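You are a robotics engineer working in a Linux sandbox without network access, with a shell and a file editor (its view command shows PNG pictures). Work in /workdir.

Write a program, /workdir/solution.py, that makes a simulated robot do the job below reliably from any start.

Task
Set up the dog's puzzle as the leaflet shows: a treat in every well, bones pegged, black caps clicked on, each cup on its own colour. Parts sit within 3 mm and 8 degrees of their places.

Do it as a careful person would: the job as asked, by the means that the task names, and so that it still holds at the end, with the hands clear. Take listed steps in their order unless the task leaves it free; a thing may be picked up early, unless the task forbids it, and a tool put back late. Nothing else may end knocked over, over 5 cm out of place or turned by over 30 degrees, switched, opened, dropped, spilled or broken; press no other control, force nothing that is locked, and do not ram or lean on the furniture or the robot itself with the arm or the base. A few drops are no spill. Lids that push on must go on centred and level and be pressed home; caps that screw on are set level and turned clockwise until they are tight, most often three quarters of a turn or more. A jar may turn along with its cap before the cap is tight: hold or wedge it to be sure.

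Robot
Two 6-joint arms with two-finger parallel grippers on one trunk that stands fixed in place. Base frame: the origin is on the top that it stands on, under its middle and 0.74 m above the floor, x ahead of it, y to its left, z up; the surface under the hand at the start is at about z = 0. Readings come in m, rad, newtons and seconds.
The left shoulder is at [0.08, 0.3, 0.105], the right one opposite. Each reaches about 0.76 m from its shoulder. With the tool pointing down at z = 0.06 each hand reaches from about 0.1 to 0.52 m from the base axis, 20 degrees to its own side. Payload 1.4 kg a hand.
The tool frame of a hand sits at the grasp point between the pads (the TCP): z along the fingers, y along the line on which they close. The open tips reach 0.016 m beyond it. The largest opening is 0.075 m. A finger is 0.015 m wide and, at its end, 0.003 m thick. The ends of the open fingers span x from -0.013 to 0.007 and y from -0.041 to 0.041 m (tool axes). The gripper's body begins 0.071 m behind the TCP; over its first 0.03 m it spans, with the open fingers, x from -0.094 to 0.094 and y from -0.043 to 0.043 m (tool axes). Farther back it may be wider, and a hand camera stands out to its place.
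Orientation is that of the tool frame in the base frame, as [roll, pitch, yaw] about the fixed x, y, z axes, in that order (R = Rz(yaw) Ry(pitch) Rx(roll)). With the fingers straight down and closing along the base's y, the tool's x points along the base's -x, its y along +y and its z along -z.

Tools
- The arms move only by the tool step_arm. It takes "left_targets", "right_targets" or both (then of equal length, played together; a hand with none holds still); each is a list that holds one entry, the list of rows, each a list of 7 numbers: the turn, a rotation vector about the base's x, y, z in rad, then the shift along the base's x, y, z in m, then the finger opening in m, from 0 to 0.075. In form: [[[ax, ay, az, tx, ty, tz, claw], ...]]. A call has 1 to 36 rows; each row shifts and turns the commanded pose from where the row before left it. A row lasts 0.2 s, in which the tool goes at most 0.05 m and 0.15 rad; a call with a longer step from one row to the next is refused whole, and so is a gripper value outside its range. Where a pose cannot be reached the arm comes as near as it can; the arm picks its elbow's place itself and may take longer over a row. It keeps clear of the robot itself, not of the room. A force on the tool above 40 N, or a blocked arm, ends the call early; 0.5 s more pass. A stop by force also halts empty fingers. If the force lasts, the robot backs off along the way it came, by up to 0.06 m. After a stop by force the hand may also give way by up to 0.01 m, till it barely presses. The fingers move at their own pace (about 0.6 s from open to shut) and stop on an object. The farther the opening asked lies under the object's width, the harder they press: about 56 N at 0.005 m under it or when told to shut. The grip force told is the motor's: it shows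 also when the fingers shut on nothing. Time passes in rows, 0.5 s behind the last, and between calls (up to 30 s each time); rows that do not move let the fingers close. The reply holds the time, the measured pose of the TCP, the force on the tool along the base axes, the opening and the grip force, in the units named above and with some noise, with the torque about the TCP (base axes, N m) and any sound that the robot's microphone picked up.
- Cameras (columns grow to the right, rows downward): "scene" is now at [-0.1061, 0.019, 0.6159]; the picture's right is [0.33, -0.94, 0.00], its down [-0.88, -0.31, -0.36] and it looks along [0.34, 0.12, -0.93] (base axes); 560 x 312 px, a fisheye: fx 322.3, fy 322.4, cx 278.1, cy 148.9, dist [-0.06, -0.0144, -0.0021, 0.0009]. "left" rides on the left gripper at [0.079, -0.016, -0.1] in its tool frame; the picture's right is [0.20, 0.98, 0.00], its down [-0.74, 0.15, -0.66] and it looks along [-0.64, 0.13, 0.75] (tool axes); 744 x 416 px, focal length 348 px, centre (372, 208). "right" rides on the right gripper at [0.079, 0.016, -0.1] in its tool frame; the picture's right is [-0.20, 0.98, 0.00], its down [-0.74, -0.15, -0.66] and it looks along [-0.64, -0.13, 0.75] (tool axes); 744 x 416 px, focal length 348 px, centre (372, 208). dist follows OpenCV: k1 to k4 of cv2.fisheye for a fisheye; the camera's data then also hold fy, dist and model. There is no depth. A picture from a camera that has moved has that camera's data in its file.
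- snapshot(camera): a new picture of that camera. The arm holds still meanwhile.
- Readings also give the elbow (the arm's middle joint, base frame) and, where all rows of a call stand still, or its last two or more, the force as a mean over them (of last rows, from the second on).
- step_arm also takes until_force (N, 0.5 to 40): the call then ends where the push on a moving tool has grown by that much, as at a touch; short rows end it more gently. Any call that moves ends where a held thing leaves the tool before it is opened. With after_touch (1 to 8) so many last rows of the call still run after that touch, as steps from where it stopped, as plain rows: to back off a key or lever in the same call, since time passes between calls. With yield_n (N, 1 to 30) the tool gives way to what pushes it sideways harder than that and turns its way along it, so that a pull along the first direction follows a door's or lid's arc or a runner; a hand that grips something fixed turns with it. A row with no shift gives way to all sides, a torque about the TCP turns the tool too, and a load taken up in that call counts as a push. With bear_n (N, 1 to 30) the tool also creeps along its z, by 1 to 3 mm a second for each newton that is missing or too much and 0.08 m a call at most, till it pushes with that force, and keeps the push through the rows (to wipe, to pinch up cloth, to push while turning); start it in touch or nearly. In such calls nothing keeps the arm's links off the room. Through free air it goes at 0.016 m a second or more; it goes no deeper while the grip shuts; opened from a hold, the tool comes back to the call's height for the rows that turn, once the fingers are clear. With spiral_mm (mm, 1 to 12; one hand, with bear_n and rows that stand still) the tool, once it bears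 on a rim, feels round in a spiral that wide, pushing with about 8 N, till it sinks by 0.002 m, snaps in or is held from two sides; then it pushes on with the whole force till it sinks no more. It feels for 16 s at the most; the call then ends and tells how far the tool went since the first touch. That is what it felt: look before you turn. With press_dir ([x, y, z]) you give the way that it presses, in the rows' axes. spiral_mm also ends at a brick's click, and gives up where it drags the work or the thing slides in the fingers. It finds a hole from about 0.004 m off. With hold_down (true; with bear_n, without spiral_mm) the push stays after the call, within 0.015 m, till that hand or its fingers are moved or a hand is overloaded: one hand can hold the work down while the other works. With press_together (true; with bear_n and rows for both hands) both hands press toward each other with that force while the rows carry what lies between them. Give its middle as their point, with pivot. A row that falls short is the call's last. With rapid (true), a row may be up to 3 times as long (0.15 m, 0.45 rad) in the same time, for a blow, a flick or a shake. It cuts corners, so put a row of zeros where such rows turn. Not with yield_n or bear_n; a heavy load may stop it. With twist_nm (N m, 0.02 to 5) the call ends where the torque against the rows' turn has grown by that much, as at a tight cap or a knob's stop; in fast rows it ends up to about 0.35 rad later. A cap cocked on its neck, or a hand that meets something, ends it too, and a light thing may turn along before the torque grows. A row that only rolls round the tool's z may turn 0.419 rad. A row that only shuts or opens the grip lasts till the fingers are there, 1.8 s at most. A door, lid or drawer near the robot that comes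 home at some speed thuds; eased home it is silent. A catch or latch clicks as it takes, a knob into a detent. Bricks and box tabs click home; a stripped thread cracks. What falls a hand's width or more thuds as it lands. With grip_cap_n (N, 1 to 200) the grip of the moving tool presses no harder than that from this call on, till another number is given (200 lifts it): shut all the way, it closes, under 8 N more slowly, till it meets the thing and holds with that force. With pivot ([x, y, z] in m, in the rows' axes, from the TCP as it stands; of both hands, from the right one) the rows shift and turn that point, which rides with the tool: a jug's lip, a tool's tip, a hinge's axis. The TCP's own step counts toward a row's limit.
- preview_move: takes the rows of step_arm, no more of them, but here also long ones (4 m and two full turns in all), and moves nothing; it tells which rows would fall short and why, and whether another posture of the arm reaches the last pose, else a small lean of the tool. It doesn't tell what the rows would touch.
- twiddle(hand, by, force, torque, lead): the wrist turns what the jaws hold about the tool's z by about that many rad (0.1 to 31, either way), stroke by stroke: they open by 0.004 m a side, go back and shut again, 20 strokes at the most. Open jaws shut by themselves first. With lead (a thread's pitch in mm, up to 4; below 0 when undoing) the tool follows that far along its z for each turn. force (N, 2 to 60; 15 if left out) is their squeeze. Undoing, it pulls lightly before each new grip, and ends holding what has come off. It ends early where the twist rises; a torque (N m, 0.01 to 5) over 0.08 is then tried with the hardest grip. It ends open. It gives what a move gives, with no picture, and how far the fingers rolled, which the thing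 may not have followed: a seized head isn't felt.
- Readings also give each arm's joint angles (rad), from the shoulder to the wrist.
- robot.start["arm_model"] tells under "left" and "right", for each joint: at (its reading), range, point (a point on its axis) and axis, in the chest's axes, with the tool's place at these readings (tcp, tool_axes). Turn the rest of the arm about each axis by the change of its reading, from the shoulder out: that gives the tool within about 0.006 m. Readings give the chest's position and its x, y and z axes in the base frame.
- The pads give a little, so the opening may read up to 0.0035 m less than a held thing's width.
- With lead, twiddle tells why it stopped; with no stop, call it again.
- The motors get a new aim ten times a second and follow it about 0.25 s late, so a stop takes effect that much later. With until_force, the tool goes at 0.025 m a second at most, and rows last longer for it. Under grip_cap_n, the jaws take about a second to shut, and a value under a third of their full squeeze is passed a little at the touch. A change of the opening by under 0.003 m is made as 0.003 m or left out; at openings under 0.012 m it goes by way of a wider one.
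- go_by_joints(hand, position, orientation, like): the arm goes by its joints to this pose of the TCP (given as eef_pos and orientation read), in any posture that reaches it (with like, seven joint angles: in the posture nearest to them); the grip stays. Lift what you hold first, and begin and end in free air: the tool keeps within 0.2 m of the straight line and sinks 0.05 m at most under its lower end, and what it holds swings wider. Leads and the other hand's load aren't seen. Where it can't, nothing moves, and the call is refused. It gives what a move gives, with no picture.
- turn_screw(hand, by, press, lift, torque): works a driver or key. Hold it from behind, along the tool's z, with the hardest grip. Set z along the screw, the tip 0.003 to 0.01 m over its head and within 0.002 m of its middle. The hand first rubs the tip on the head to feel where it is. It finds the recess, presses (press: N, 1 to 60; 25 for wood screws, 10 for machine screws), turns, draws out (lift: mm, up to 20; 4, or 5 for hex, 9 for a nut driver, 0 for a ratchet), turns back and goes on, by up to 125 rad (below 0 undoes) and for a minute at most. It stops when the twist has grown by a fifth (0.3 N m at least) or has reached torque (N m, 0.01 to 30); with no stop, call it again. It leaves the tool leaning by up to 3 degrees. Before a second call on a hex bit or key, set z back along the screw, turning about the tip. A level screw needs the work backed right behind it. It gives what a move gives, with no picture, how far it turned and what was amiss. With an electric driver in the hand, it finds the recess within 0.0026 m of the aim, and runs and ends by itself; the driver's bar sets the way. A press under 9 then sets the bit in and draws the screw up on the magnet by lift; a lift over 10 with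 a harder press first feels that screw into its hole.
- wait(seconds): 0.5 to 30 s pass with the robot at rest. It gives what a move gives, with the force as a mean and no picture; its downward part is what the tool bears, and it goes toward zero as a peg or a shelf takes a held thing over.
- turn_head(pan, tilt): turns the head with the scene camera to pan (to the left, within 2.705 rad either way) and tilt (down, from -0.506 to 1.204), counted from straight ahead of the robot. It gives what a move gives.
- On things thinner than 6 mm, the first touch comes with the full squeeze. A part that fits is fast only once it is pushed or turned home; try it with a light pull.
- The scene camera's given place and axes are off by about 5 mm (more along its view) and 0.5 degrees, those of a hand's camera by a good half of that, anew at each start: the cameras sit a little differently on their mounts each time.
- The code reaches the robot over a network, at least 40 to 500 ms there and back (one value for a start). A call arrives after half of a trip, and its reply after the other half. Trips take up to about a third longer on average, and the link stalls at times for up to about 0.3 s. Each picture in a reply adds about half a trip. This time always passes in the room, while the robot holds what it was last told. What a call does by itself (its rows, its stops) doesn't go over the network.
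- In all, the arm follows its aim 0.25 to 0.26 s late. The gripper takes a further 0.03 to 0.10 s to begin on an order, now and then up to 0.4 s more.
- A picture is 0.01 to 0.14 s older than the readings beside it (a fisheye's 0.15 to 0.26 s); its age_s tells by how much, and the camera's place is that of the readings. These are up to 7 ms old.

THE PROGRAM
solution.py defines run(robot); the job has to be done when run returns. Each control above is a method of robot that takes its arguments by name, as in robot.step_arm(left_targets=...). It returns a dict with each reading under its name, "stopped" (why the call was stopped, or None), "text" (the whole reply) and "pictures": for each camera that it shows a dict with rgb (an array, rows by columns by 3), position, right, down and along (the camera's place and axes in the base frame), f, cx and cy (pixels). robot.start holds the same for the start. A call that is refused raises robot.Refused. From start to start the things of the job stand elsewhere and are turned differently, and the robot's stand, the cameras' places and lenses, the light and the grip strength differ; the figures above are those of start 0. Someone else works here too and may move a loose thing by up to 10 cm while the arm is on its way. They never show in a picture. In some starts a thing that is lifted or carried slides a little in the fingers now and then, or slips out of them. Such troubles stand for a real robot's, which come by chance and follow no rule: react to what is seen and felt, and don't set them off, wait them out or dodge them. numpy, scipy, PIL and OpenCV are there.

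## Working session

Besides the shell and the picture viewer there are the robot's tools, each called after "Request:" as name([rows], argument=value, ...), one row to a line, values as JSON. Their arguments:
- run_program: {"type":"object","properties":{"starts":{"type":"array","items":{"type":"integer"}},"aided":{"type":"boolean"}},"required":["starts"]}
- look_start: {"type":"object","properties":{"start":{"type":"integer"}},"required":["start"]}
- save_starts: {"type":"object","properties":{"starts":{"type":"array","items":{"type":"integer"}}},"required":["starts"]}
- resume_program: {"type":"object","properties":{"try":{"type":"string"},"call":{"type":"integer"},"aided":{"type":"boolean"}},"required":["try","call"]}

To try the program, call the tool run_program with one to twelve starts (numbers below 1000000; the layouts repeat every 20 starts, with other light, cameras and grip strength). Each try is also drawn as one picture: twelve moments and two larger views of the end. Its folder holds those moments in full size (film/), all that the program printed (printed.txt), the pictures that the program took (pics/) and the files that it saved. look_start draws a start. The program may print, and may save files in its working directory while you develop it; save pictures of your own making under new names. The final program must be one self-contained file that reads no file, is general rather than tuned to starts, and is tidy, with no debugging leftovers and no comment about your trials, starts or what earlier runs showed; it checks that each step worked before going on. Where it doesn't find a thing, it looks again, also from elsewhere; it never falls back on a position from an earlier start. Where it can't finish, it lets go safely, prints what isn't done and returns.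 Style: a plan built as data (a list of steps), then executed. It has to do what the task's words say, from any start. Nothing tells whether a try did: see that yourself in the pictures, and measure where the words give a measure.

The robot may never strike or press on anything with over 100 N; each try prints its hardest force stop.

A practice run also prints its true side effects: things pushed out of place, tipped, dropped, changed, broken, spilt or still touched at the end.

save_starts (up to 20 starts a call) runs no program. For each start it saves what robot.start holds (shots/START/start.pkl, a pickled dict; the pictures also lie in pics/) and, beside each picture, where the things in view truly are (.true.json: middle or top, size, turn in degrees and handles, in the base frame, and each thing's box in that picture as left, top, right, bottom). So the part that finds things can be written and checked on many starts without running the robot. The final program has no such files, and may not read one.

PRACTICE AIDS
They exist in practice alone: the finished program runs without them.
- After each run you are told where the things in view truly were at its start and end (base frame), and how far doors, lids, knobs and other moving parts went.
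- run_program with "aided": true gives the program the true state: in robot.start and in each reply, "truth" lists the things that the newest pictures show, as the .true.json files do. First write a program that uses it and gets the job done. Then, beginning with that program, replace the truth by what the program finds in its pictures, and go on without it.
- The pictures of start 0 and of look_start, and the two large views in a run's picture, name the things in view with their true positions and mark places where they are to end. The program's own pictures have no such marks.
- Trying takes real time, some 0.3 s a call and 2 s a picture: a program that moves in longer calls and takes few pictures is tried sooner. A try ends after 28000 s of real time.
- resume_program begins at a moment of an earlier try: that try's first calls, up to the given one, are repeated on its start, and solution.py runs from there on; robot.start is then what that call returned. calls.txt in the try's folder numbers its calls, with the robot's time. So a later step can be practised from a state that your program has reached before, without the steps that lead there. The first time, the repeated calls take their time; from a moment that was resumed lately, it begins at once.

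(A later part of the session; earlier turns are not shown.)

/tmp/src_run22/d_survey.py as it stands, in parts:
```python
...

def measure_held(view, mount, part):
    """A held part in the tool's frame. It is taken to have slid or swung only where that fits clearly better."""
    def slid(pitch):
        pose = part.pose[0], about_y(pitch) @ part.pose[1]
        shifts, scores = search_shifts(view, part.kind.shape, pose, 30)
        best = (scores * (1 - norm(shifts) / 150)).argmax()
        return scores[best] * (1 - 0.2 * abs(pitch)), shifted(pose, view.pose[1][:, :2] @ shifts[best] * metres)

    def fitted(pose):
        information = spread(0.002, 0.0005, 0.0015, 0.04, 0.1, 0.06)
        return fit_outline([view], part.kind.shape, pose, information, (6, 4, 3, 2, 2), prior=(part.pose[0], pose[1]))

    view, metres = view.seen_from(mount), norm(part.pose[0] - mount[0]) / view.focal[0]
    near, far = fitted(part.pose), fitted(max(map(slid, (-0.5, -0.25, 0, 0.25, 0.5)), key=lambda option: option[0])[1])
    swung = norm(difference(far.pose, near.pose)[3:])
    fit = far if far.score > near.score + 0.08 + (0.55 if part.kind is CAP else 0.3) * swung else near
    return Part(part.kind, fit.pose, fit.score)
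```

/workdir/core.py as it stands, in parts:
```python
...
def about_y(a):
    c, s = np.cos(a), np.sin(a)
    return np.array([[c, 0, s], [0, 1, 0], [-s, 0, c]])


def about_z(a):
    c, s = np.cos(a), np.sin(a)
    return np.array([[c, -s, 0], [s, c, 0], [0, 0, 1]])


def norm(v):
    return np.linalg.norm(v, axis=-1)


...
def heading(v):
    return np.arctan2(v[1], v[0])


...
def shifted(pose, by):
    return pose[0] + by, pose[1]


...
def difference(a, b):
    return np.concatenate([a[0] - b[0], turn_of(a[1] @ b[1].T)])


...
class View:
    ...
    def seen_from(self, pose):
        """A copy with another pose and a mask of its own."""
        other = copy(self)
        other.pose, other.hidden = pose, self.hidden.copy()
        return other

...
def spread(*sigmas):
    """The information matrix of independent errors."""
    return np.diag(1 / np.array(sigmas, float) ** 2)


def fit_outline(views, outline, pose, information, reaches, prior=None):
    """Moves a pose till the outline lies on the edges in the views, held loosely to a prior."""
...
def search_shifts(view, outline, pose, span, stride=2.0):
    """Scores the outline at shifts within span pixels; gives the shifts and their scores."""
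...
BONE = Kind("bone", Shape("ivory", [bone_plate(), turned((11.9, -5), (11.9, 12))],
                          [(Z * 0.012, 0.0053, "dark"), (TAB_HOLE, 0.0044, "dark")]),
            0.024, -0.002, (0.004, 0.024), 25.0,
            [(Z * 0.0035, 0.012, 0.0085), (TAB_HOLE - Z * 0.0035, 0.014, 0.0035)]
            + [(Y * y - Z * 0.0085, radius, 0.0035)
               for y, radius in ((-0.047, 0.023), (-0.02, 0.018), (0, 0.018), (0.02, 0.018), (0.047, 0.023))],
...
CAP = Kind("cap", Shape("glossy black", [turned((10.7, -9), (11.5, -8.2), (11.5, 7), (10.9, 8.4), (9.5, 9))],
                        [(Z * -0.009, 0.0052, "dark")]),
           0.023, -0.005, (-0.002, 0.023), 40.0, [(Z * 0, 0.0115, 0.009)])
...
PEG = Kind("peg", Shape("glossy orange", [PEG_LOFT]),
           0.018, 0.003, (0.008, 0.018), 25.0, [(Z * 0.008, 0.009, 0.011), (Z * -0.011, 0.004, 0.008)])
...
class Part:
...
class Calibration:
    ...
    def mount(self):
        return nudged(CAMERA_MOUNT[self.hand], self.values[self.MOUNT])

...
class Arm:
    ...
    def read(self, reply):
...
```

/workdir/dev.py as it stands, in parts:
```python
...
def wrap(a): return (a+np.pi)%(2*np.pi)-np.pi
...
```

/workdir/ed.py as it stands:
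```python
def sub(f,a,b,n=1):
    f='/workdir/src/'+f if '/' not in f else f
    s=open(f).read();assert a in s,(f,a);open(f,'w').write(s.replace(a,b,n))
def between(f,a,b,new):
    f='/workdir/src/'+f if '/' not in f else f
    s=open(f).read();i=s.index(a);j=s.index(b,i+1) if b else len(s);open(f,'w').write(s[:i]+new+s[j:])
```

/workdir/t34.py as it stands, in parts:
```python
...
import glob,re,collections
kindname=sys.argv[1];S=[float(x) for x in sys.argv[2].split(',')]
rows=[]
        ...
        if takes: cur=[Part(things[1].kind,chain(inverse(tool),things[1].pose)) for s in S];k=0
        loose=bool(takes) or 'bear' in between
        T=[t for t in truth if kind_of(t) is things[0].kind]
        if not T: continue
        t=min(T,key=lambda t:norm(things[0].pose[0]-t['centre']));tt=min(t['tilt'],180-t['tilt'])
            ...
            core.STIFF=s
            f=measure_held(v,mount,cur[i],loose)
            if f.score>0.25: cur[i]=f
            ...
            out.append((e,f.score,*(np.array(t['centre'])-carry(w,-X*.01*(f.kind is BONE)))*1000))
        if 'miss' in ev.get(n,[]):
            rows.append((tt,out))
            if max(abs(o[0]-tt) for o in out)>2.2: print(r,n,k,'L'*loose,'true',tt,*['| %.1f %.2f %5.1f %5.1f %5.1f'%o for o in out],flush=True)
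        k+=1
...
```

```bash
cd /workdir; python3 - <<'E'
from ed import *
between('d_survey.py','def measure_held(',None,'''def measure_held(view, mount, part, jolted):
    """A held part in the tool's frame. It is taken to have slid or swung only where that fits clearly better.

    Its tilt is refined only when it has just been jolted by a grip or a push, since edges behind it can mislead.
    """
    def slid(pitch):
        pose = part.pose[0], about_y(pitch) @ part.pose[1]
        shifts, scores = search_shifts(view, part.kind.shape, pose, 30)
        best = (scores * (1 - norm(shifts) / 150)).argmax()
        pose = shifted(pose, view.pose[1][:, :2] @ shifts[best] * metres)
        return scores[best] * (1 - 0.2 * abs(pitch)), pose, pitch

    def fitted(pose, pitch=0):
        information = spread(0.002, 0.0005, 0.0015, *np.array([0.04, 0.1, 0.06]) * (1 if jolted or pitch else STIFF))
        return fit_outline([view], part.kind.shape, pose, information, (6, 4, 3, 2, 2), prior=(part.pose[0], pose[1]))

    view, metres = view.seen_from(mount), norm(part.pose[0] - mount[0]) / view.focal[0]
    near = fitted(part.pose)
    far = fitted(*max(map(slid, (-0.5, -0.25, 0, 0.25, 0.5)), key=lambda option: option[0])[1:])
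    swung = norm(difference(far.pose, near.pose)[3:])
    fit = far if far.score > near.score + 0.08 + (0.55 if part.kind is CAP else 0.3) * swung else near
    return Part(part.kind, fit.pose, fit.score)
''')
E
./build.sh; (time python3 t34.py peg 1,0.1,0.03,0.005 '026_*' '021_start26' '021_start33') > /tmp/peg.txt 2>&1 & 
cd /workdir; sleep 1; (time python3 t34.py cap 1,0.1,0.03,0.005 '026_*' '021_start26' '021_start33') > /tmp/cap.txt 2>&1; wait; cat /tmp/peg.txt /tmp/cap.txt
```

```text
021_start26 364 3  true 6 | 0.4 0.68   7.1   0.4   0.5 | 0.9 0.66   7.1   0.4   0.2 | 0.9 0.66   7.1   0.4   0.2 | 0.9 0.66   7.1   0.4   0.2
021_start26 370 4 L true 6 | 2.8 0.58   6.8   0.5   1.2 | 2.6 0.61   6.9   0.5   1.1 | 2.3 0.59   6.9   0.5   1.0 | 1.9 0.59   6.9   0.6   0.8
021_start26 373 5  true 4 | 2.0 0.56   5.8   1.1   1.1 | 0.1 0.55   5.7   1.1   1.6 | 0.3 0.55   5.7   1.1   1.6 | 0.7 0.55   5.8   1.1   1.3
021_start26 405 2  true 1 | 4.1 0.58   4.4   1.4   0.4 | 1.7 0.48   4.4   1.4   1.0 | 1.8 0.48   4.4   1.4   0.9 | 1.8 0.48   4.4   1.4   0.9
021_start26 407 3  true 4 | 0.6 0.62   4.7   1.6   0.4 | 3.5 0.57   4.7   1.7   1.2 | 3.3 0.57   4.7   1.7   1.2 | 3.3 0.57   4.7   1.7   1.2
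021_start33 338 1  true 1 | 4.6 0.52   1.8  -2.0   0.3 | 0.2 0.42   2.1  -2.3   0.4 | 0.2 0.42   2.1  -2.3   0.4 | 0.3 0.42   2.1  -2.3   0.3
021_start33 342 2  true 5 | 0.7 0.44   2.4  -1.8   1.0 | 4.5 0.38   2.6  -1.8   1.5 | 4.6 0.40   2.6  -1.8   1.3 | 4.6 0.39   2.6  -1.8   1.3
021_start33 345 3  true 5 | 1.6 0.45   3.2  -2.1  -0.0 | 4.9 0.42   3.3  -2.1   0.5 | 5.0 0.42   3.4  -2.2   0.2 | 5.0 0.42   3.5  -2.2   0.2
021_start33 354 4 L true 6 | 2.2 0.47   2.5  -2.7   1.4 | 6.9 0.48   2.5  -2.8   2.1 | 7.1 0.50   2.7  -2.8   1.6 | 7.1 0.51   2.7  -2.8   1.6
021_start33 356 5  true 4 | 1.0 0.49   2.2  -2.6   1.0 | 4.2 0.39   1.9  -2.5   2.5 | 4.5 0.38   2.1  -2.7   1.9 | 4.5 0.38   2.2  -2.7   1.8
021_start33 362 6 L true 4 | 0.2 0.55   2.4  -2.3   0.5 | 3.8 0.55   1.8  -2.2   2.3 | 4.0 0.53   2.0  -2.2   1.8 | 3.9 0.54   2.1  -2.3   1.7
021_start33 364 7  true 5 | 1.1 0.47   2.9  -2.3   0.8 | 4.3 0.34   2.2  -2.1   2.9 | 4.5 0.37   2.4  -2.1   2.6 | 4.4 0.35   2.4  -2.1   2.5
021_start33 372 9  true 3 | 0.7 0.44   2.7  -2.6   0.8 | 3.9 0.33   1.8  -2.5   3.0 | 3.9 0.33   1.9  -2.6   2.8 | 3.9 0.33   2.0  -2.6   2.8
026_start115 401 3  true 4 | 1.2 0.46  -4.8   1.3  -1.2 | 3.2 0.44  -5.1   1.1   0.0 | 3.4 0.43  -5.2   1.1   0.1 | 3.4 0.43  -5.2   1.1   0.2
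026_start115 417 6  true 6 | 1.3 0.47  -3.8   0.6  -1.5 | 4.3 0.40  -4.1   0.9   0.1 | 6.4 0.37  -4.3   0.9   0.8 | 6.3 0.37  -4.3   0.9   0.8
026_start115 423 7 L true 6 | 1.5 0.48  -3.7   1.3  -1.9 | 3.2 0.47  -4.3   1.5  -0.2 | 3.7 0.43  -4.6   1.6   0.5 | 3.8 0.43  -4.6   1.6   0.6
026_start115 426 8  true 5 | 0.7 0.54  -4.0   1.4  -3.1 | 2.2 0.49  -4.6   1.7  -1.4 | 2.7 0.47  -4.9   1.8  -0.8 | 2.8 0.45  -4.9   1.8  -0.8
026_start115 432 9 L true 5 | 0.6 0.47  -4.3   1.3  -2.6 | 1.9 0.46  -4.9   1.5  -1.0 | 3.1 0.45  -5.2   1.6  -0.4 | 2.5 0.44  -5.2   1.6  -0.4
026_start115 435 10  true 6 | 1.0 0.48  -4.1   2.0  -2.3 | 2.7 0.41  -4.8   2.2  -0.1 | 3.9 0.40  -4.9   2.3   0.3 | 3.4 0.41  -5.0   2.3   0.3
026_start115 473 3  true 4 | 1.8 0.58  -5.5   1.8  -0.6 | 3.8 0.43  -5.8   1.8   0.4 | 3.9 0.43  -5.8   1.8   0.4 | 4.0 0.43  -5.7   1.8   0.4
026_start115 490 6  true 4 | 0.5 0.57  -5.3   1.5  -0.7 | 4.3 0.48  -5.7   1.6   0.8 | 4.4 0.49  -5.7   1.6   0.8 | 4.3 0.49  -5.7   1.6   0.8
026_start115 497 7 L true 5 | 1.0 0.56  -6.0   2.0  -0.6 | 4.8 0.52  -6.5   2.2   1.1 | 4.9 0.52  -6.5   2.2   1.1 | 4.9 0.52  -6.5   2.2   1.1
026_start115 502 8  true 4 | 0.4 0.61  -4.6   1.7  -1.0 | 3.6 0.57  -5.3   1.9   0.8 | 3.8 0.57  -5.3   1.9   0.9 | 3.8 0.57  -5.3   1.9   0.9
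026_start115 504 9  true 4 | 0.6 0.60  -4.9   1.4  -1.1 | 4.1 0.55  -5.6   1.6   1.0 | 4.2 0.55  -5.7   1.6   1.1 | 4.2 0.55  -5.7   1.6   1.1
026_start115 510 10 L true 4 | 1.0 0.54  -5.4   2.0  -0.9 | 4.7 0.55  -6.2   2.1   1.1 | 4.6 0.54  -6.2   2.1   1.1 | 4.8 0.55  -6.2   2.1   1.1
026_start115 518 12  true 4 | 1.2 0.53  -4.5   1.7  -0.5 | 4.6 0.49  -5.2   1.9   1.9 | 4.5 0.49  -5.2   1.9   1.8 | 4.7 0.49  -5.2   1.9   1.8
026_start115 545 1  true 0 | 2.7 0.52  -5.7   1.6  -0.4 | 0.6 0.49  -5.8   1.6   0.3 | 0.6 0.50  -5.8   1.6   0.4 | 0.6 0.50  -5.8   1.6   0.4
026_start115 550 3  true 4 | 0.4 0.52  -4.9   2.3  -0.7 | 3.9 0.44  -5.2   2.4   0.5 | 4.0 0.44  -5.2   2.4   0.5 | 4.0 0.45  -5.2   2.4   0.5
026_start115 556 4 L true 4 | 0.7 0.54  -4.7   1.2  -1.0 | 3.2 0.56  -5.1   1.4   0.3 | 3.0 0.54  -5.1   1.4   0.2 | 2.7 0.56  -5.1   1.4   0.1
026_start115 571 8  true 5 | 0.6 0.46  -4.9   2.0  -1.7 | 3.4 0.51  -5.3   2.1  -0.2 | 3.5 0.50  -5.3   2.1  -0.3 | 3.5 0.50  -5.3   2.1  -0.2
026_start115 580 9 L true 5 | 1.0 0.54  -5.2   0.7  -1.8 | 2.6 0.53  -5.7   0.9  -0.6 | 3.4 0.54  -5.6   0.8  -0.5 | 3.4 0.54  -5.6   0.8  -0.5
026_start115 583 10  true 4 | 0.0 0.54  -4.8   1.6  -1.5 | 1.8 0.51  -5.3   1.7  -0.3 | 2.6 0.49  -5.2   1.7  -0.1 | 2.7 0.49  -5.2   1.7  -0.1
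026_start115 613 2  true 0 | 2.8 0.53  -5.1   1.5   0.0 | 1.0 0.44  -5.2   1.5   0.7 | 1.0 0.43  -5.2   1.5   0.7 | 1.0 0.43  -5.2   1.5   0.7
026_start115 628 5  true 5 | 0.2 0.52  -4.8   1.6  -0.7 | 4.8 0.47  -5.3   1.8   1.3 | 4.8 0.47  -5.3   1.8   1.2 | 4.8 0.47  -5.3   1.8   1.3
026_start115 634 6 L true 5 | 1.2 0.53  -4.3   1.7  -1.2 | 5.2 0.48  -5.0   1.9   0.8 | 4.9 0.49  -5.0   1.9   0.7 | 5.5 0.48  -5.0   1.9   0.9
026_start115 636 7  true 4 | 0.9 0.53  -3.8   1.9  -1.1 | 4.8 0.45  -4.6   2.1   1.0 | 4.5 0.45  -4.6   2.1   0.9 | 5.1 0.44  -4.6   2.1   1.1
026_start115 642 8 L true 5 | 1.5 0.51  -5.2   1.5  -1.0 | 4.0 0.47  -6.0   1.7   0.8 | 4.1 0.49  -5.9   1.7   0.7 | 4.2 0.48  -6.0   1.7   0.8
026_start115 647 9  true 4 | 0.5 0.57  -5.1   2.1  -1.2 | 3.3 0.49  -5.8   2.3   0.7 | 3.4 0.49  -5.7   2.3   0.7 | 3.5 0.49  -5.8   2.3   0.8
026_start115 651 10  true 5 | 0.7 0.52  -4.1   0.7  -2.0 | 4.5 0.44  -4.8   1.0   0.0 | 4.7 0.44  -4.7   1.0  -0.1 | 4.8 0.44  -4.7   1.0  -0.1
026_start115 693 4 L true 3 | 0.7 0.53  -5.7   1.3  -0.4 | 2.4 0.52  -6.0   1.5   0.7 | 2.3 0.51  -6.0   1.5   0.7 | 3.3 0.50  -6.0   1.5   0.9
026_start115 697 5  true 4 | 0.4 0.55  -4.5   1.2  -1.5 | 3.0 0.48  -5.0   1.3  -0.2 | 3.0 0.48  -5.0   1.3  -0.2 | 3.9 0.49  -5.0   1.3   0.1
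026_start115 704 6 L true 4 | 0.9 0.56  -5.2   2.5  -0.8 | 3.5 0.55  -5.7   2.6   0.5 | 3.7 0.53  -5.7   2.6   0.6 | 5.1 0.51  -5.7   2.6   0.8
026_start115 707 7  true 4 | 0.5 0.52  -4.3   1.4  -1.5 | 3.1 0.52  -4.8   1.6   0.1 | 3.4 0.48  -4.7   1.6   0.2 | 4.7 0.48  -4.8   1.6   0.6
026_start115 709 8  true 5 | 0.6 0.52  -3.9   1.5  -1.4 | 3.5 0.52  -4.4   1.7   0.3 | 3.8 0.49  -4.4   1.7   0.3 | 5.1 0.50  -4.5   1.7   0.8
026_start115 715 9 L true 5 | 2.1 0.55  -4.3   1.1  -1.3 | 3.3 0.52  -4.9   1.2   0.0 | 2.6 0.54  -4.9   1.2  -0.2 | 2.6 0.50  -5.1   1.3   0.3
026_start115 751 2  true 1 | 3.7 0.48  -5.1   1.7  -0.2 | 2.0 0.42  -5.3   1.7   0.7 | 2.0 0.42  -5.3   1.7   0.7 | 2.0 0.42  -5.3   1.7   0.7
026_start115 753 3  true 4 | 1.4 0.52  -5.0   2.4  -0.4 | 4.2 0.41  -5.3   2.5   0.6 | 4.4 0.43  -5.3   2.5   0.6 | 4.4 0.41  -5.3   2.4   0.6
026_start115 760 4 L true 5 | 1.6 0.53  -5.7   1.9  -0.6 | 2.0 0.50  -6.0   2.1   0.1 | 3.1 0.50  -6.0   2.0   0.4 | 2.9 0.50  -6.0   2.0   0.2
026_start115 762 5  true 4 | 0.7 0.53  -5.5   1.6  -0.2 | 1.2 0.45  -5.9   1.6   0.6 | 2.1 0.47  -5.9   1.7   0.8 | 1.9 0.48  -5.9   1.7   0.7
026_start115 766 6  true 4 | 0.3 0.56  -5.4   1.8  -0.8 | 1.6 0.48  -5.8   1.8   0.0 | 2.4 0.48  -5.8   1.9   0.2 | 2.3 0.47  -5.7   1.9   0.2
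026_start115 772 7 L true 5 | 0.9 0.52  -5.6   1.3  -0.9 | 2.0 0.52  -6.0   1.5  -0.0 | 3.1 0.52  -6.1   1.5   0.4 | 2.9 0.51  -6.0   1.5   0.3
026_start115 774 8  true 4 | 0.4 0.56  -4.4   1.2  -1.5 | 1.6 0.48  -4.8   1.3  -0.6 | 2.8 0.49  -4.9   1.4  -0.2 | 2.6 0.50  -4.9   1.3  -0.3
026_start115 778 9  true 4 | 0.6 0.55  -4.5   1.3  -0.7 | 2.1 0.50  -4.9   1.4   0.2 | 3.1 0.50  -5.1   1.5   0.8 | 3.0 0.51  -5.1   1.5   0.7
026_start115 787 10 L true 5 | 0.6 0.54  -5.2   1.2  -1.4 | 1.3 0.54  -5.5   1.3  -0.6 | 2.5 0.51  -5.8   1.4   0.0 | 3.0 0.53  -5.7   1.3   0.0
026_start115 790 11  true 4 | 0.8 0.47  -4.7   0.7  -1.4 | 1.0 0.48  -5.0   0.8  -0.7 | 2.3 0.46  -5.2   0.8  -0.1 | 2.8 0.47  -5.3   0.9  -0.0
026_start115 794 12  true 5 | 1.1 0.48  -5.0   1.8  -1.5 | 2.2 0.47  -5.2   1.8  -0.9 | 3.4 0.44  -5.4   1.9  -0.3 | 3.9 0.44  -5.5   1.9  -0.1
026_start115 848 6  true 4 | 0.7 0.55  -5.0   1.7   0.0 | 4.6 0.46  -5.3   1.8   1.4 | 4.6 0.46  -5.3   1.8   1.4 | 4.6 0.46  -5.3   1.8   1.4
026_start115 854 7 L true 4 | 1.8 0.52  -5.1   1.2  -0.6 | 4.5 0.51  -5.6   1.3   0.8 | 4.6 0.51  -5.6   1.3   0.8 | 4.8 0.51  -5.6   1.3   0.8
026_start115 864 10  true 5 | 0.8 0.50  -4.4   1.5  -0.9 | 4.7 0.46  -4.9   1.7   0.8 | 4.8 0.46  -4.9   1.7   0.7 | 4.9 0.45  -5.0   1.7   1.0
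026_start115 866 11  true 4 | 1.3 0.54  -5.1   1.5  -1.0 | 3.9 0.49  -5.6   1.6   1.0 | 3.9 0.49  -5.7   1.6   1.0 | 4.0 0.48  -5.7   1.6   1.1
026_start115 907 4 L true 3 | 0.7 0.54  -4.8   1.3  -0.6 | 3.0 0.55  -5.2   1.3   0.5 | 3.0 0.54  -5.2   1.3   0.5 | 3.0 0.55  -5.2   1.3   0.5
026_start115 910 5  true 4 | 0.4 0.52  -4.8   1.5  -1.3 | 3.4 0.50  -5.2   1.6   0.1 | 3.4 0.50  -5.2   1.6   0.2 | 3.4 0.50  -5.2   1.6   0.1
026_start115 914 6  true 4 | 0.6 0.54  -4.5   1.9  -1.6 | 3.8 0.48  -4.9   2.0  -0.2 | 3.8 0.48  -4.9   2.0  -0.2 | 3.8 0.48  -4.9   2.0  -0.2
026_start115 921 7 L true 5 | 1.4 0.54  -4.6   1.3  -1.6 | 3.0 0.53  -5.0   1.5  -0.4 | 4.3 0.53  -5.0   1.5  -0.1 | 4.2 0.53  -5.0   1.5  -0.1
026_start115 926 8  true 4 | 0.7 0.54  -4.9   1.5  -1.6 | 1.5 0.50  -5.4   1.6  -0.5 | 2.9 0.50  -5.5   1.6  -0.1 | 2.8 0.51  -5.4   1.6  -0.1
026_start115 929 9  true 5 | 0.3 0.55  -4.6   1.0  -1.8 | 2.4 0.49  -5.0   1.1  -0.7 | 3.7 0.48  -5.1   1.1  -0.3 | 3.7 0.48  -5.1   1.1  -0.4
026_start115 936 10 L true 5 | 1.9 0.56  -4.5   2.1  -1.8 | 4.3 0.57  -4.8   2.2  -0.7 | 4.7 0.54  -5.0   2.2  -0.3 | 4.8 0.56  -4.9   2.2  -0.4
026_start115 939 11  true 4 | 1.1 0.53  -4.2   0.6  -2.2 | 3.2 0.51  -4.6   0.8  -0.6 | 3.6 0.50  -4.7   0.8  -0.4 | 3.6 0.48  -4.7   0.8  -0.4
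026_start115 994 3  true 4 | 0.3 0.48  -5.6   2.7   0.8 | 3.6 0.43  -5.6   2.7   1.4 | 3.5 0.44  -5.6   2.7   1.3 | 3.5 0.44  -5.6   2.7   1.3
026_start139 352 3  true 6 | 1.8 0.38  -1.4  -0.0   1.8 | 4.2 0.32  -1.5  -0.0   2.9 | 4.4 0.34  -1.5   0.1   2.9 | 4.4 0.34  -1.5   0.1   2.9
026_start139 358 4 L true 6 | 0.7 0.50  -2.2  -1.3   1.8 | 2.9 0.46  -2.5  -1.2   2.7 | 3.3 0.46  -2.5  -1.2   2.8 | 3.0 0.46  -2.5  -1.2   2.8
026_start139 361 5  true 7 | 1.1 0.45  -2.7  -0.3   1.8 | 3.6 0.41  -3.0  -0.3   2.9 | 4.1 0.41  -3.0  -0.3   3.0 | 3.8 0.41  -3.0  -0.3   3.0
026_start139 367 6 L true 7 | 1.7 0.51  -1.7  -0.9   1.2 | 2.4 0.51  -2.0  -0.9   1.9 | 2.5 0.51  -2.1  -0.9   2.0 | 2.5 0.51  -2.1  -0.9   1.9
026_start139 370 7  true 6 | 1.1 0.44  -2.5  -0.1   1.5 | 1.2 0.40  -2.8  -0.0   2.3 | 1.3 0.40  -2.8  -0.0   2.4 | 1.4 0.40  -2.8  -0.0   2.4
026_start139 376 8 L true 6 | 1.7 0.50  -2.1  -0.1   1.5 | 2.1 0.50  -2.5  -0.0   2.1 | 2.2 0.50  -2.5  -0.0   2.2 | 2.2 0.50  -2.5  -0.0   2.1
026_start139 378 9  true 5 | 1.1 0.47  -2.0  -0.8   1.2 | 0.7 0.46  -2.3  -0.7   1.9 | 0.8 0.45  -2.3  -0.7   2.0 | 0.8 0.45  -2.3  -0.7   2.0
026_start139 380 10  true 5 | 1.5 0.48  -2.2  -1.0   1.2 | 1.1 0.44  -2.5  -0.9   2.1 | 1.3 0.44  -2.5  -0.9   2.2 | 1.3 0.44  -2.5  -0.9   2.2
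026_start139 408 2  true 1 | 3.4 0.46  -2.0  -0.3   1.6 | 0.1 0.42  -1.9  -0.2   1.9 | 0.2 0.41  -1.8  -0.2   1.9 | 0.2 0.42  -1.8  -0.2   1.9
1.0 171 tilt err rms 2.62 n>2.5 71 score 0.57 pos rms [5.17, 3.13, 1.17]
0.1 171 tilt err rms 1.48 n>2.5 21 score 0.53 pos rms [5.37, 3.16, 1.15]
0.03 171 tilt err rms 1.29 n>2.5 10 score 0.53 pos rms [5.39, 3.16, 1.1]
0.005 171 tilt err rms 1.31 n>2.5 12 score 0.53 pos rms [5.4, 3.16, 1.1]

real	0m46.767s
user	0m45.878s
sys	0m0.688s
021_start26 284 0  true 3 | 1.1 0.86   7.0   0.3   1.1 | 0.6 0.87   7.0   0.3   1.1 | 0.6 0.86   7.0   0.3   1.1 | 0.6 0.86   7.0   0.3   1.1
021_start33 300 2  true 4 | 0.3 0.86   3.3  -2.4   0.1 | 0.4 0.86   3.3  -2.4   0.1 | 0.4 0.86   3.3  -2.4   0.1 | 0.4 0.86   3.3  -2.4   0.1
021_start33 316 1  true 3 | 0.4 0.85   4.6  -2.1   0.1 | 1.5 0.85   4.5  -2.1   0.3 | 1.5 0.84   4.5  -2.1   0.3 | 1.6 0.85   4.5  -2.1   0.3
021_start33 321 2  true 3 | 0.6 0.90   4.6  -1.8  -0.3 | 1.0 0.92   4.5  -1.8  -0.3 | 1.1 0.93   4.5  -1.8  -0.3 | 1.1 0.92   4.5  -1.8  -0.3
026_start115 313 1  true 6 | 1.1 0.73  -4.9   1.4  -0.1 | 1.6 0.81  -4.9   1.5  -0.2 | 1.6 0.81  -4.9   1.5  -0.2 | 1.6 0.81  -4.9   1.5  -0.2
026_start115 316 2  true 5 | 0.6 0.85  -4.7   2.4   0.4 | 2.0 0.84  -4.8   2.4   0.5 | 2.1 0.84  -4.8   2.4   0.5 | 2.1 0.84  -4.8   2.4   0.5
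026_start115 371 1  true 3 | 0.5 0.96  -3.2   2.3  -0.3 | 0.5 0.96  -3.2   2.3  -0.3 | 0.5 0.96  -3.2   2.3  -0.3 | 0.5 0.96  -3.2   2.3  -0.3
026_start115 375 2  true 4 | 0.3 0.96  -2.7   2.0  -0.1 | 0.5 0.95  -2.7   2.0  -0.1 | 0.5 0.95  -2.7   2.0  -0.1 | 0.6 0.95  -2.6   2.0  -0.1
026_start143 277 1  true 0 | 11.8 0.68   8.5 124.8 -24.8 | 1.4 0.51   8.3 125.7 -25.2 | 1.4 0.50   8.3 125.7 -25.2 | 1.4 0.50   8.3 125.7 -25.2
026_start143 282 2  true 0 | 2.2 0.60   7.3 126.2 -17.1 | 13.2 0.48   6.9 127.0 -17.6 | 13.3 0.49   6.9 127.0 -17.5 | 13.3 0.49   6.9 127.0 -17.5
026_start143 285 3  true 0 | 1.1 0.60   7.5 126.3 -17.7 | 15.3 0.47   7.4 126.8 -17.4 | 15.4 0.46   7.4 126.8 -17.3 | 15.4 0.46   7.4 126.9 -17.4
026_start143 292 4 L true 0 | 1.0 0.61   6.6 127.6 -32.7 | 3.5 0.62   6.9 127.1 -30.7 | 4.4 0.60   6.7 127.2 -30.9 | 3.5 0.61   6.9 127.1 -30.8
026_start143 295 5  true 0 | 0.7 0.63   7.4 127.2 -17.6 | 3.6 0.65   7.9 126.6 -15.2 | 3.8 0.57   7.8 126.6 -15.1 | 3.5 0.62   8.0 126.5 -15.0
026_start143 302 6 L true 0 | 1.7 0.58   6.8 129.1 -32.9 | 5.7 0.72   7.7 128.4 -29.9 | 3.4 0.68   7.3 128.4 -30.1 | 5.7 0.73   7.7 128.4 -29.8
026_start143 304 7  true 0 | 0.7 0.64   7.2 126.9 -18.3 | 5.4 0.60   7.4 126.4 -16.9 | 3.3 0.65   7.8 126.1 -15.4 | 5.4 0.56   7.4 126.4 -17.0
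026_start143 306 8  true 0 | 1.1 0.68   8.1 126.5 -17.5 | 5.8 0.52   7.5 126.6 -18.2 | 3.4 0.67   8.6 125.8 -14.8 | 5.9 0.54   7.5 126.6 -18.2
026_start143 313 9 L true 0 | 0.5 0.65   6.7 127.8 -32.3 | 4.6 0.59   6.0 128.1 -33.9 | 3.0 0.61   7.3 127.1 -29.2 | 4.5 0.57   6.0 128.1 -34.0
026_start143 318 10  true 0 | 2.2 0.63   8.4 127.0 -17.0 | 5.8 0.53   7.6 127.3 -19.0 | 3.8 0.66   9.2 126.1 -13.3 | 5.6 0.54   7.6 127.3 -19.0
026_start166 264 1  true 4 | 1.0 0.97   2.6  -7.5  -0.7 | 2.6 0.98   2.8  -7.4  -0.8 | 2.7 0.98   2.8  -7.4  -0.9 | 2.7 0.98   2.8  -7.4  -0.9
026_start174 402 1  true 3 | 5.4 0.93   0.5   4.0   2.0 | 4.8 0.93   0.4   3.9   1.8 | 4.8 0.93   0.4   3.9   1.8 | 4.8 0.93   0.4   3.9   1.8
026_start174 406 2  true 11 | 2.7 0.75  -0.1   3.5   2.6 | 1.0 0.72   0.0   3.8   3.1 | 1.0 0.73   0.0   3.8   3.1 | 1.0 0.72   0.0   3.8   3.1
026_start174 410 3  true 8 | 0.4 0.73  -0.3   3.8   1.3 | 2.2 0.71  -0.1   4.2   2.1 | 2.2 0.71  -0.1   4.3   2.1 | 2.3 0.71  -0.1   4.3   2.1
1.0 42 tilt err rms 3.13 n>2.5 9 score 0.83 pos rms [34.45, 91.05, 20.59]
0.1 42 tilt err rms 4.43 n>2.5 16 score 0.82 pos rms [34.42, 91.06, 20.5]
0.03 42 tilt err rms 4.21 n>2.5 16 score 0.82 pos rms [34.44, 90.95, 20.13]
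0.005 42 tilt err rms 4.43 n>2.5 16 score 0.82 pos rms [34.42, 91.06, 20.5]

real	0m15.424s
user	0m13.331s
sys	0m0.670s
```

```bash
cd /workdir; python3 - <<'E'
from ed import *
sub('d_survey.py',"(1 if jolted or pitch else STIFF)","(1 if pitch else STIFF[jolted])")
s=open('t34.py').read()
s=s.replace("S=[float(x) for x in sys.argv[2].split(',')]","S=[[float(y) for y in x.split(':')] for x in sys.argv[2].split(',')]")
s=s.replace("loose=bool(takes) or 'bear' in between","loose=2 if takes else int('bear' in between)")
s=s.replace("if not T: continue","if not T: T=[dict(centre=np.zeros(3),tilt=0)]")
s=s.replace("if 'miss' in ev.get(n,[]):","if 'miss' in ev.get(n,[]) and norm(things[0].pose[0]-t['centre'])<0.025:")
s=s.replace("if max(abs(o[0]-tt) for o in out)>2.2: print","if max(abs(o[0]-tt) for o in out[1:])>3.5: print")
s=s.replace("'| %.1f %.2f %5.1f %5.1f %5.1f'%o","'| %.1f %.2f'%o[:2]")
open('t34.py','w').write(s)
E
./build.sh; V=1:1:1,0.03:1:1,0.03:0.03:1,0.03:0.2:0.2,0.03:0.1:0.1,0.03:0.03:0.03; (for k in peg bone; do python3 t34.py $k $V '026_*' '021_*'; done) > /tmp/peg.txt 2>&1 & 
cd /workdir; V=1:1:1,0.03:1:1,0.03:0.03:1,0.03:0.2:0.2,0.03:0.1:0.1,0.03:0.03:0.03; sleep 1; (for k in cap cup; do python3 t34.py $k $V '026_*' '021_*'; done) > /tmp/cap.txt 2>&1; wait; cat /tmp/peg.txt /tmp/cap.txt
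```

```text
021_start26 364 3  true 6 | 0.4 0.68 | 0.9 0.66 | 0.9 0.66 | 6.0 0.54 | 6.2 0.56 | 0.5 0.67
021_start26 370 4 L true 6 | 2.8 0.58 | 2.3 0.59 | 1.0 0.63 | 5.8 0.60 | 6.3 0.61 | 0.2 0.59
021_start26 373 5  true 4 | 2.0 0.56 | 0.3 0.55 | 3.3 0.63 | 3.4 0.56 | 3.9 0.54 | 2.7 0.66
021_start26 382 7  true 1 | 1.5 0.55 | 0.2 0.55 | 6.7 0.59 | 0.4 0.52 | 0.6 0.50 | 6.0 0.55
026_start115 864 10  true 5 | 0.8 0.50 | 4.8 0.46 | 5.0 0.46 | 0.3 0.51 | 0.4 0.48 | 5.2 0.42
026_start115 929 9  true 5 | 0.3 0.55 | 3.7 0.48 | 4.6 0.46 | 0.9 0.54 | 1.6 0.54 | 5.0 0.43
026_start115 936 10 L true 5 | 1.9 0.56 | 4.7 0.54 | 5.4 0.51 | 0.5 0.56 | 0.6 0.59 | 5.7 0.49
026_start139 367 6 L true 7 | 1.7 0.51 | 2.5 0.51 | 5.1 0.45 | 5.5 0.45 | 5.8 0.45 | 6.0 0.44
026_start139 370 7  true 6 | 1.1 0.44 | 1.3 0.40 | 4.3 0.36 | 4.6 0.34 | 5.0 0.33 | 5.1 0.34
026_start139 376 8 L true 6 | 1.7 0.50 | 2.2 0.50 | 4.3 0.45 | 4.5 0.44 | 5.0 0.43 | 5.1 0.45
026_start139 378 9  true 5 | 1.1 0.47 | 0.8 0.45 | 3.1 0.39 | 3.3 0.38 | 3.8 0.37 | 4.0 0.36
026_start139 380 10  true 5 | 1.5 0.48 | 1.3 0.44 | 3.5 0.41 | 3.8 0.38 | 4.2 0.37 | 4.4 0.39
[1.0, 1.0, 1.0] 209 tilt err rms 2.40 n>2.5 71 score 0.59 pos rms [4.86, 3.32, 1.17]
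[0.03, 1.0, 1.0] 209 tilt err rms 1.20 n>2.5 10 score 0.55 pos rms [5.05, 3.35, 1.07]
[0.03, 0.03, 1.0] 209 tilt err rms 0.94 n>2.5 3 score 0.54 pos rms [5.07, 3.34, 1.1]
[0.03, 0.2, 0.2] 209 tilt err rms 1.02 n>2.5 5 score 0.54 pos rms [5.0, 3.36, 1.23]
[0.03, 0.1, 0.1] 209 tilt err rms 1.01 n>2.5 6 score 0.53 pos rms [5.0, 3.36, 1.25]
[0.03, 0.03, 0.03] 209 tilt err rms 1.08 n>2.5 5 score 0.53 pos rms [5.04, 3.36, 1.13]
021_start38 275 4 L true 11 | 2.2 0.21 | 1.9 0.21 | 1.9 0.13 | 1.8 0.14 | 1.8 0.13 | 1.9 0.12
021_start38 277 5  true 13 | 0.1 0.16 | 0.8 0.13 | 0.8 0.13 | 0.7 0.13 | 12.4 0.36 | 0.6 0.13
021_start38 283 6 L true 11 | 1.4 0.15 | 0.8 0.15 | 0.8 0.07 | 0.8 0.12 | 11.5 0.30 | 1.4 0.07
021_start38 287 7  true 13 | 0.4 0.15 | 1.2 0.08 | 1.2 0.08 | 1.0 0.08 | 13.2 0.27 | 0.6 0.08
021_start38 293 8 L true 11 | 1.3 0.15 | 0.8 0.15 | 0.8 0.08 | 0.7 0.12 | 11.7 0.29 | 1.2 0.07
021_start38 298 9  true 12 | 0.2 0.14 | 0.8 0.08 | 0.8 0.08 | 0.7 0.08 | 12.9 0.32 | 0.7 0.08
021_start39 216 1  true 5 | 4.6 0.60 | 4.6 0.60 | 4.6 0.60 | 4.4 0.60 | 4.1 0.59 | 0.3 0.36
021_start39 219 2  true 0 | 0.3 0.62 | 0.2 0.62 | 0.2 0.62 | 0.2 0.62 | 0.4 0.62 | 4.1 0.38
026_start201 231 1  true 0 | 1.0 0.13 | 7.6 0.25 | 7.6 0.25 | 7.6 0.26 | 7.7 0.26 | 0.7 0.24
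026_start201 236 2  true 1 | 0.5 0.12 | 7.3 0.26 | 7.3 0.26 | 7.2 0.26 | 7.3 0.26 | 5.7 0.26
[1.0, 1.0, 1.0] 114 tilt err rms 2.58 n>2.5 6 score 0.51 pos rms [4.93, 4.81, 1.19]
[0.03, 1.0, 1.0] 114 tilt err rms 2.71 n>2.5 9 score 0.48 pos rms [4.9, 4.85, 1.19]
[0.03, 0.03, 1.0] 114 tilt err rms 2.71 n>2.5 9 score 0.48 pos rms [4.9, 4.85, 1.19]
[0.03, 0.2, 0.2] 114 tilt err rms 2.73 n>2.5 9 score 0.48 pos rms [4.9, 4.85, 1.18]
[0.03, 0.1, 0.1] 114 tilt err rms 1.38 n>2.5 4 score 0.49 pos rms [4.88, 4.85, 1.17]
[0.03, 0.03, 0.03] 114 tilt err rms 2.65 n>2.5 10 score 0.47 pos rms [4.95, 4.82, 1.22]
021_start29 301 1  true 1 | 2.6 0.90 | 4.9 0.88 | 4.9 0.88 | 0.4 0.86 | 0.7 0.86 | 0.7 0.86
021_start33 300 2  true 4 | 0.3 0.86 | 0.4 0.86 | 0.4 0.86 | 2.2 0.86 | 2.4 0.86 | 2.5 0.86
021_start38 356 2  true 4 | 0.8 0.87 | 0.4 0.89 | 0.4 0.89 | 1.6 0.87 | 1.7 0.86 | 1.8 0.87
021_start38 358 3  true 4 | 1.0 0.86 | 0.4 0.88 | 0.4 0.88 | 1.5 0.85 | 1.7 0.85 | 1.7 0.85
026_start115 313 1  true 6 | 1.1 0.73 | 1.6 0.81 | 1.6 0.81 | 0.3 0.81 | 0.6 0.79 | 0.6 0.79
026_start115 316 2  true 5 | 0.6 0.85 | 2.1 0.84 | 2.1 0.84 | 0.4 0.87 | 0.4 0.87 | 0.4 0.87
026_start115 375 2  true 4 | 0.3 0.96 | 0.5 0.95 | 0.5 0.95 | 0.5 0.95 | 0.5 0.95 | 0.5 0.95
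026_start174 406 2  true 11 | 2.7 0.75 | 1.0 0.73 | 1.0 0.73 | 5.0 0.72 | 5.6 0.74 | 5.8 0.74
026_start174 410 3  true 8 | 0.4 0.73 | 2.2 0.71 | 2.2 0.71 | 2.3 0.72 | 2.8 0.73 | 3.0 0.73
[1.0, 1.0, 1.0] 54 tilt err rms 2.60 n>2.5 15 score 0.87 pos rms [4.65, 5.09, 1.06]
[0.03, 1.0, 1.0] 54 tilt err rms 2.50 n>2.5 15 score 0.86 pos rms [4.61, 5.09, 1.11]
[0.03, 0.03, 1.0] 54 tilt err rms 2.50 n>2.5 15 score 0.86 pos rms [4.61, 5.09, 1.11]
[0.03, 0.2, 0.2] 54 tilt err rms 2.07 n>2.5 9 score 0.86 pos rms [4.64, 5.06, 1.01]
[0.03, 0.1, 0.1] 54 tilt err rms 1.96 n>2.5 6 score 0.86 pos rms [4.64, 5.05, 1.0]
[0.03, 0.03, 0.03] 54 tilt err rms 1.92 n>2.5 6 score 0.86 pos rms [4.64, 5.05, 1.0]
021_start21 388 4 L true 9 | 9.1 0.33 | 9.9 0.33 | 0.5 0.26 | 0.8 0.28 | 0.6 0.26 | 1.0 0.25
021_start21 393 5  true 4 | 3.2 0.27 | 1.6 0.20 | 8.8 0.21 | 8.0 0.28 | 8.8 0.22 | 9.2 0.22
021_start21 439 3 L true 7 | 4.2 0.34 | 4.3 0.34 | 1.0 0.33 | 1.5 0.33 | 1.1 0.32 | 0.9 0.32
021_start21 446 5  true 5 | 1.8 0.27 | 2.0 0.28 | 1.3 0.25 | 0.8 0.25 | 1.2 0.24 | 1.5 0.24
021_start25 398 2  true 7 | 5.3 0.35 | 0.8 0.20 | 0.8 0.20 | 0.6 0.21 | 0.4 0.21 | 0.3 0.21
021_start25 421 3 L true 6 | 2.9 0.39 | 3.5 0.39 | 0.1 0.37 | 0.9 0.37 | 0.3 0.38 | 0.6 0.38
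021_start34 432 4 L true 6 | 5.3 0.58 | 5.2 0.58 | 0.4 0.52 | 1.6 0.58 | 0.8 0.57 | 0.6 0.56
021_start34 527 4 L true 6 | 6.8 0.43 | 6.9 0.42 | 0.8 0.32 | 2.1 0.33 | 1.0 0.33 | 0.8 0.32
021_start34 532 5  true 1 | 0.9 0.40 | 0.7 0.40 | 5.7 0.29 | 4.2 0.29 | 5.5 0.29 | 6.0 0.29
021_start34 557 3 L true 9 | 4.8 0.29 | 5.0 0.29 | 1.6 0.25 | 3.0 0.27 | 1.5 0.26 | 0.8 0.26
021_start34 559 4  true 4 | 0.3 0.24 | 0.4 0.23 | 3.5 0.22 | 2.0 0.23 | 3.6 0.23 | 4.3 0.22
021_start35 491 9  true 2 | 0.8 0.49 | 0.6 0.48 | 7.2 0.32 | 0.8 0.48 | 4.4 0.39 | 7.4 0.33
021_start35 494 10  true 2 | 0.5 0.46 | 0.4 0.47 | 7.0 0.32 | 0.4 0.46 | 4.2 0.38 | 7.2 0.34
021_start38 465 4 L true 8 | 2.3 0.40 | 2.3 0.40 | 0.8 0.35 | 1.2 0.38 | 0.4 0.36 | 1.0 0.37
021_start38 469 5  true 5 | 0.3 0.29 | 0.4 0.30 | 3.1 0.24 | 1.4 0.27 | 2.8 0.25 | 3.3 0.26
021_start38 517 4 L true 7 | 6.0 0.36 | 5.8 0.36 | 0.4 0.33 | 1.4 0.35 | 0.7 0.33 | 0.4 0.32
021_start38 522 5  true 6 | 6.9 0.36 | 4.4 0.31 | 1.0 0.27 | 0.1 0.31 | 0.8 0.28 | 1.4 0.26
021_start38 526 6  true 5 | 6.6 0.39 | 4.1 0.31 | 1.3 0.28 | 0.3 0.31 | 1.1 0.28 | 1.7 0.26
026_start210 376 2  true 4 | 2.9 0.28 | 0.3 0.22 | 0.3 0.22 | 0.2 0.22 | 0.2 0.23 | 0.1 0.22
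[1.0, 1.0, 1.0] 246 tilt err rms 1.40 n>2.5 12 score 0.44 pos rms [4.85, 4.28, 1.18]
[0.03, 1.0, 1.0] 246 tilt err rms 1.52 n>2.5 17 score 0.42 pos rms [4.84, 4.25, 1.08]
[0.03, 0.03, 1.0] 246 tilt err rms 1.94 n>2.5 25 score 0.42 pos rms [4.82, 4.26, 1.15]
[0.03, 0.2, 0.2] 246 tilt err rms 1.81 n>2.5 21 score 0.42 pos rms [4.84, 4.25, 1.1]
[0.03, 0.1, 0.1] 246 tilt err rms 1.87 n>2.5 20 score 0.42 pos rms [4.83, 4.27, 1.16]
[0.03, 0.03, 0.03] 246 tilt err rms 1.88 n>2.5 21 score 0.41 pos rms [4.82, 4.28, 1.32]
```

```bash
cd /workdir; python3 - <<'E'
from ed import *
between('d_survey.py','def measure_held(',None,'''def measure_held(view, mount, part):
    """A held part in the tool's frame. It is taken to have slid or swung only where that fits clearly better.

    A cap's tilt hardly shows and a hole behind a peg's tip misleads, so their fits are not free to turn by a little.
    """
    def slid(pitch):
        pose = part.pose[0], about_y(pitch) @ part.pose[1]
        shifts, scores = search_shifts(view, part.kind.shape, pose, 30)
        best = (scores * (1 - norm(shifts) / 150)).argmax()
        pose = shifted(pose, view.pose[1][:, :2] @ shifts[best] * metres)
        return scores[best] * (1 - 0.2 * abs(pitch)), pose, pitch

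    def fitted(pose, pitch=0):
        freedom = 0.05 if part.kind in (CAP, PEG) and not pitch else 1
        information = spread(0.002, 0.0005, 0.0015, *np.array([0.04, 0.1, 0.06]) * freedom)
        return fit_outline([view], part.kind.shape, pose, information, (6, 4, 3, 2, 2), prior=(part.pose[0], pose[1]))

    view, metres = view.seen_from(mount), norm(part.pose[0] - mount[0]) / view.focal[0]
    near = fitted(part.pose)
    far = fitted(*max(map(slid, (-0.5, -0.25, 0, 0.25, 0.5)), key=lambda option: option[0])[1:])
    swung = norm(difference(far.pose, near.pose)[3:])
    fit = far if far.score > near.score + 0.08 + (0.55 if part.kind is CAP else 0.3) * swung else near
    return Part(part.kind, fit.pose, fit.score)
''')
s=open('t34.py').read()
s=s.replace("measure_held(v,mount,cur[i],loose)","measure_held(v,mount,cur[i])").replace("for o in out[1:])>3.5","for o in out)>2.9")
open('t34.py','w').write(s)
E
./build.sh; python3 t34.py peg 1 '026_*' '021_*' > /tmp/peg.txt & python3 t34.py cap 1 '026_*' '021_*'; wait; cat /tmp/peg.txt; ./lg.sh 021_start38 255 300 | cut -c1-170 | head -60; ./lg.sh 026_start201 222 245 | cut -c1-170
```

```text
026_start115 313 1  true 6 | 0.6 0.79
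026_start115 316 2  true 5 | 0.4 0.87
026_start115 375 2  true 4 | 0.5 0.96
026_start174 406 2  true 11 | 5.8 0.74
026_start174 410 3  true 8 | 3.0 0.73
[1.0] 54 tilt err rms 1.93 n>2.5 6 score 0.86 pos rms [4.64, 5.05, 1.0]
021_start26 364 3  true 6 | 0.5 0.67
021_start26 370 4 L true 6 | 0.3 0.59
021_start26 382 7  true 1 | 6.0 0.56
026_start115 864 10  true 5 | 0.3 0.48
026_start115 929 9  true 5 | 0.9 0.55
026_start115 936 10 L true 5 | 0.1 0.55
026_start115 939 11  true 4 | 1.0 0.54
[1.0] 209 tilt err rms 1.23 n>2.5 9 score 0.53 pos rms [5.03, 3.36, 1.17]
[256]   grip gap 22.8 in hand [-1.4 -0.1 15.7] 24.0
[258]     truth-found [ 0.2  2.1 -0.1] tilt 0 yaw 0.4
[260]     truth-found [-3.2 -0.5 -0.5] tilt 1 yaw 0.7
[260]   miss 3.4
[265]     truth-found [-3.4  0.3 -1.1] tilt 2 yaw 0.4
[265]   miss 1.6
[269]     truth-found [-3.2  0.3 -1.2] tilt 0 yaw 0.6
[269]   miss 0.9
[269]    short [ 0.9 -0.8 38.9]
[270]    bear 4.0 {} [2.4 1.9 6.2] []
[270]    then  [ 2.6  0.4 37. ]
[270]    short [ 2.6  0.4 37. ]
[271]    bear: the right arm stopped: stopped in row 16 (right hand): it sank and bears again, or is held from two sides; the commanded pose is now the measured one
[271]    bear 8.0 {'spiral_mm': 4} [-0.6 -0.2  2.9] ['stopped in row 16 (right hand): it sank and bears again, or is held from two sides; the commanded pose is now the me
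[271]    then  [ 2.   0.8 25.5]
[271]    short [ 2.   0.8 25.5]
[272]    bear 7.0 {} [1.7 2.4 7.5] []
[272]    then  [ 1.7  1.  24.9]
[275]     truth-found [-3.3  0.2  0.2] tilt 11 yaw -2.5
[275]   miss 1.3
[277]     truth-found [-3.9  0.  -0.2] tilt 13 yaw -3.6
[277]   miss 0.2
[277]    short [-0.2  0.1 39.2]
[278]    bear 4.0 {} [3.7 3.8 5.2] []
[278]    then  [ 1.   1.2 26. ]
[278]    short [ 1.   1.2 26. ]
[279]    bear 7.0 {} [2.7 2.7 7. ] []
[279]    then  [ 0.9  0.9 25.4]
[283]     truth-found [-3.7  0.2  1.4] tilt 11 yaw -6.4
[283]   miss 0.6
[287]     truth-found [-4.4  1.2  0.9] tilt 13 yaw -6.8
[287]   miss 0.9
[287]    short [-0.2  0.9 39.6]
[288]    bear 4.0 {} [3.  2.7 4.6] []
[288]    then  [ 1.   1.2 26.3]
[288]    short [ 1.   1.2 26.3]
[289]    bear 7.0 {} [0.5 1.8 8.2] []
[289]    then  [ 0.9  1.2 25.4]
[293]     truth-found [-3.5  0.   0.6] tilt 11 yaw -6.3
[293]   miss 0.8
[298]     truth-found [-3.4  0.3  1.1] tilt 12 yaw -6.9
[298]   miss 0.5
[298]    short [-0.1 -0.4 39.5]
[299]    bear 4.0 {} [3.4 2.2 5.6] []
[299]    then  [ 1.4  0.8 26. ]
[299]    short [ 1.4  0.8 26. ]
[300]    bear 7.0 {} [1.9 2.9 7. ] []
[300]    then  [ 1.   0.6 25.3]
[222] == bone 2 cpu 39
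[222]   way 0.11 after 1 [('r', 76, [350, -109])]
[224]     truth-found [11.7 12.6 -0.6] tilt 0 yaw 0.7
[224]   seen bone 0.64 [ 486.9 -383.5   21.7] tilt 0 moved [-1.9  2.2  0.5]
[224]   way -0.59 after 1 [('r', 76, [350, -109])]
[224]   take right grasp 76 cost -0.59 q [-0.2  0.8  0.9  1.3  1.6  0.2]
[227]   grip gap 23.0 in hand [-1.5 -0.1 14.5] 26.1
[229]     truth-found [12.8 13.4 -0.3] tilt 1 yaw 0.7
[231]     truth-found [ 8.5 10.5 -1.7] tilt 0 yaw 7.1
[231]   miss 0.8
[236]     truth-found [ 8.1 10.8 -2. ] tilt 1 yaw 7.1
[236]   miss 0.3
[236]    short [ 0.4  0.  38.5]
[237]    bear 4.0 {} [0.4 0.5 6. ] []
[237]    then  [-0.3 -0.   0.8]
[242]   seated bone 2 0.59 553 [-0.2 -0.1  1.6] [ 0.  -0.4 11.9]
[242]     truth-found [ 8.1 11.1 -0.9] tilt 0 yaw 0.9
[243] == cap 1 cpu 43
[243]   way 0.31 after 1 [('r', 38, [352, 26])]
[245]   seen cap 0.64 [ 175.8 -218.2   18. ] tilt 0 moved [ 4.9 -3.5  0. ]
[245]   way -0.47 after 1 [('r', 38, [352, 26])]
[245]   take right grasp 38 cost -0.47 q [ 0.6 -0.5  2.4  1.1  1.7  0.9]
```

```bash
cd /workdir; python3 - <<'E'
from ed import *
between('d_survey.py','    def slid(pitch):','    def fitted(pose, pitch','''    def slid(pitch, spin):
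        pose = part.pose[0], about_y(pitch) @ part.pose[1] @ about_z(spin)
        shifts, scores = search_shifts(view, part.kind.shape, pose, 30)
        best = (scores * (1 - norm(shifts) / 150)).argmax()
        pose = shifted(pose, view.pose[1][:, :2] @ shifts[best] * metres)
        return scores[best] * (1 - 0.2 * np.hypot(pitch, spin)), pose, pitch

''')
sub('d_survey.py','''    far = fitted(*max(map(slid, (-0.5, -0.25, 0, 0.25, 0.5)), key=lambda option: option[0])[1:])
''','''    swings = product(np.arange(-2, 3) / 4, [0])
    if part.kind is BONE and near.score < 0.45:
        swings = product(np.arange(-5, 6) / 10, np.arange(-2, 3) / 10)
    far = fitted(*max((slid(*angles) for angles in swings), key=lambda option: option[0])[1:])
''')
s=open('t34.py').read()
s=s.replace("for o in out)>2.9","for o in out)>2.9 or out[0][1]<0.4")
s=s.replace("*['| %.1f %.2f'%o[:2] for o in out]","*['| %.1f %.2f'%o[:2] for o in out],'yaw err %.1f'%np.degrees(wrap(np.radians(t['yaw']+90)-heading(w[1][:,0]))),'was %.2f'%things[0].score")
open('t34.py','w').write(s)
E
./build.sh; time python3 t34.py bone 1 '026_*' '021_*'
```

```text
021_start38 277 5  true 13 | 12.3 0.40 yaw err 1.3 was 0.00
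026_start147 234 3  true 1 | 0.2 0.36 yaw err -0.1 was 0.00
[1.0] 114 tilt err rms 0.50 n>2.5 0 score 0.53 pos rms [4.89, 4.84, 1.14]
real	0m43.215s
user	0m44.340s
sys	0m1.001s
```

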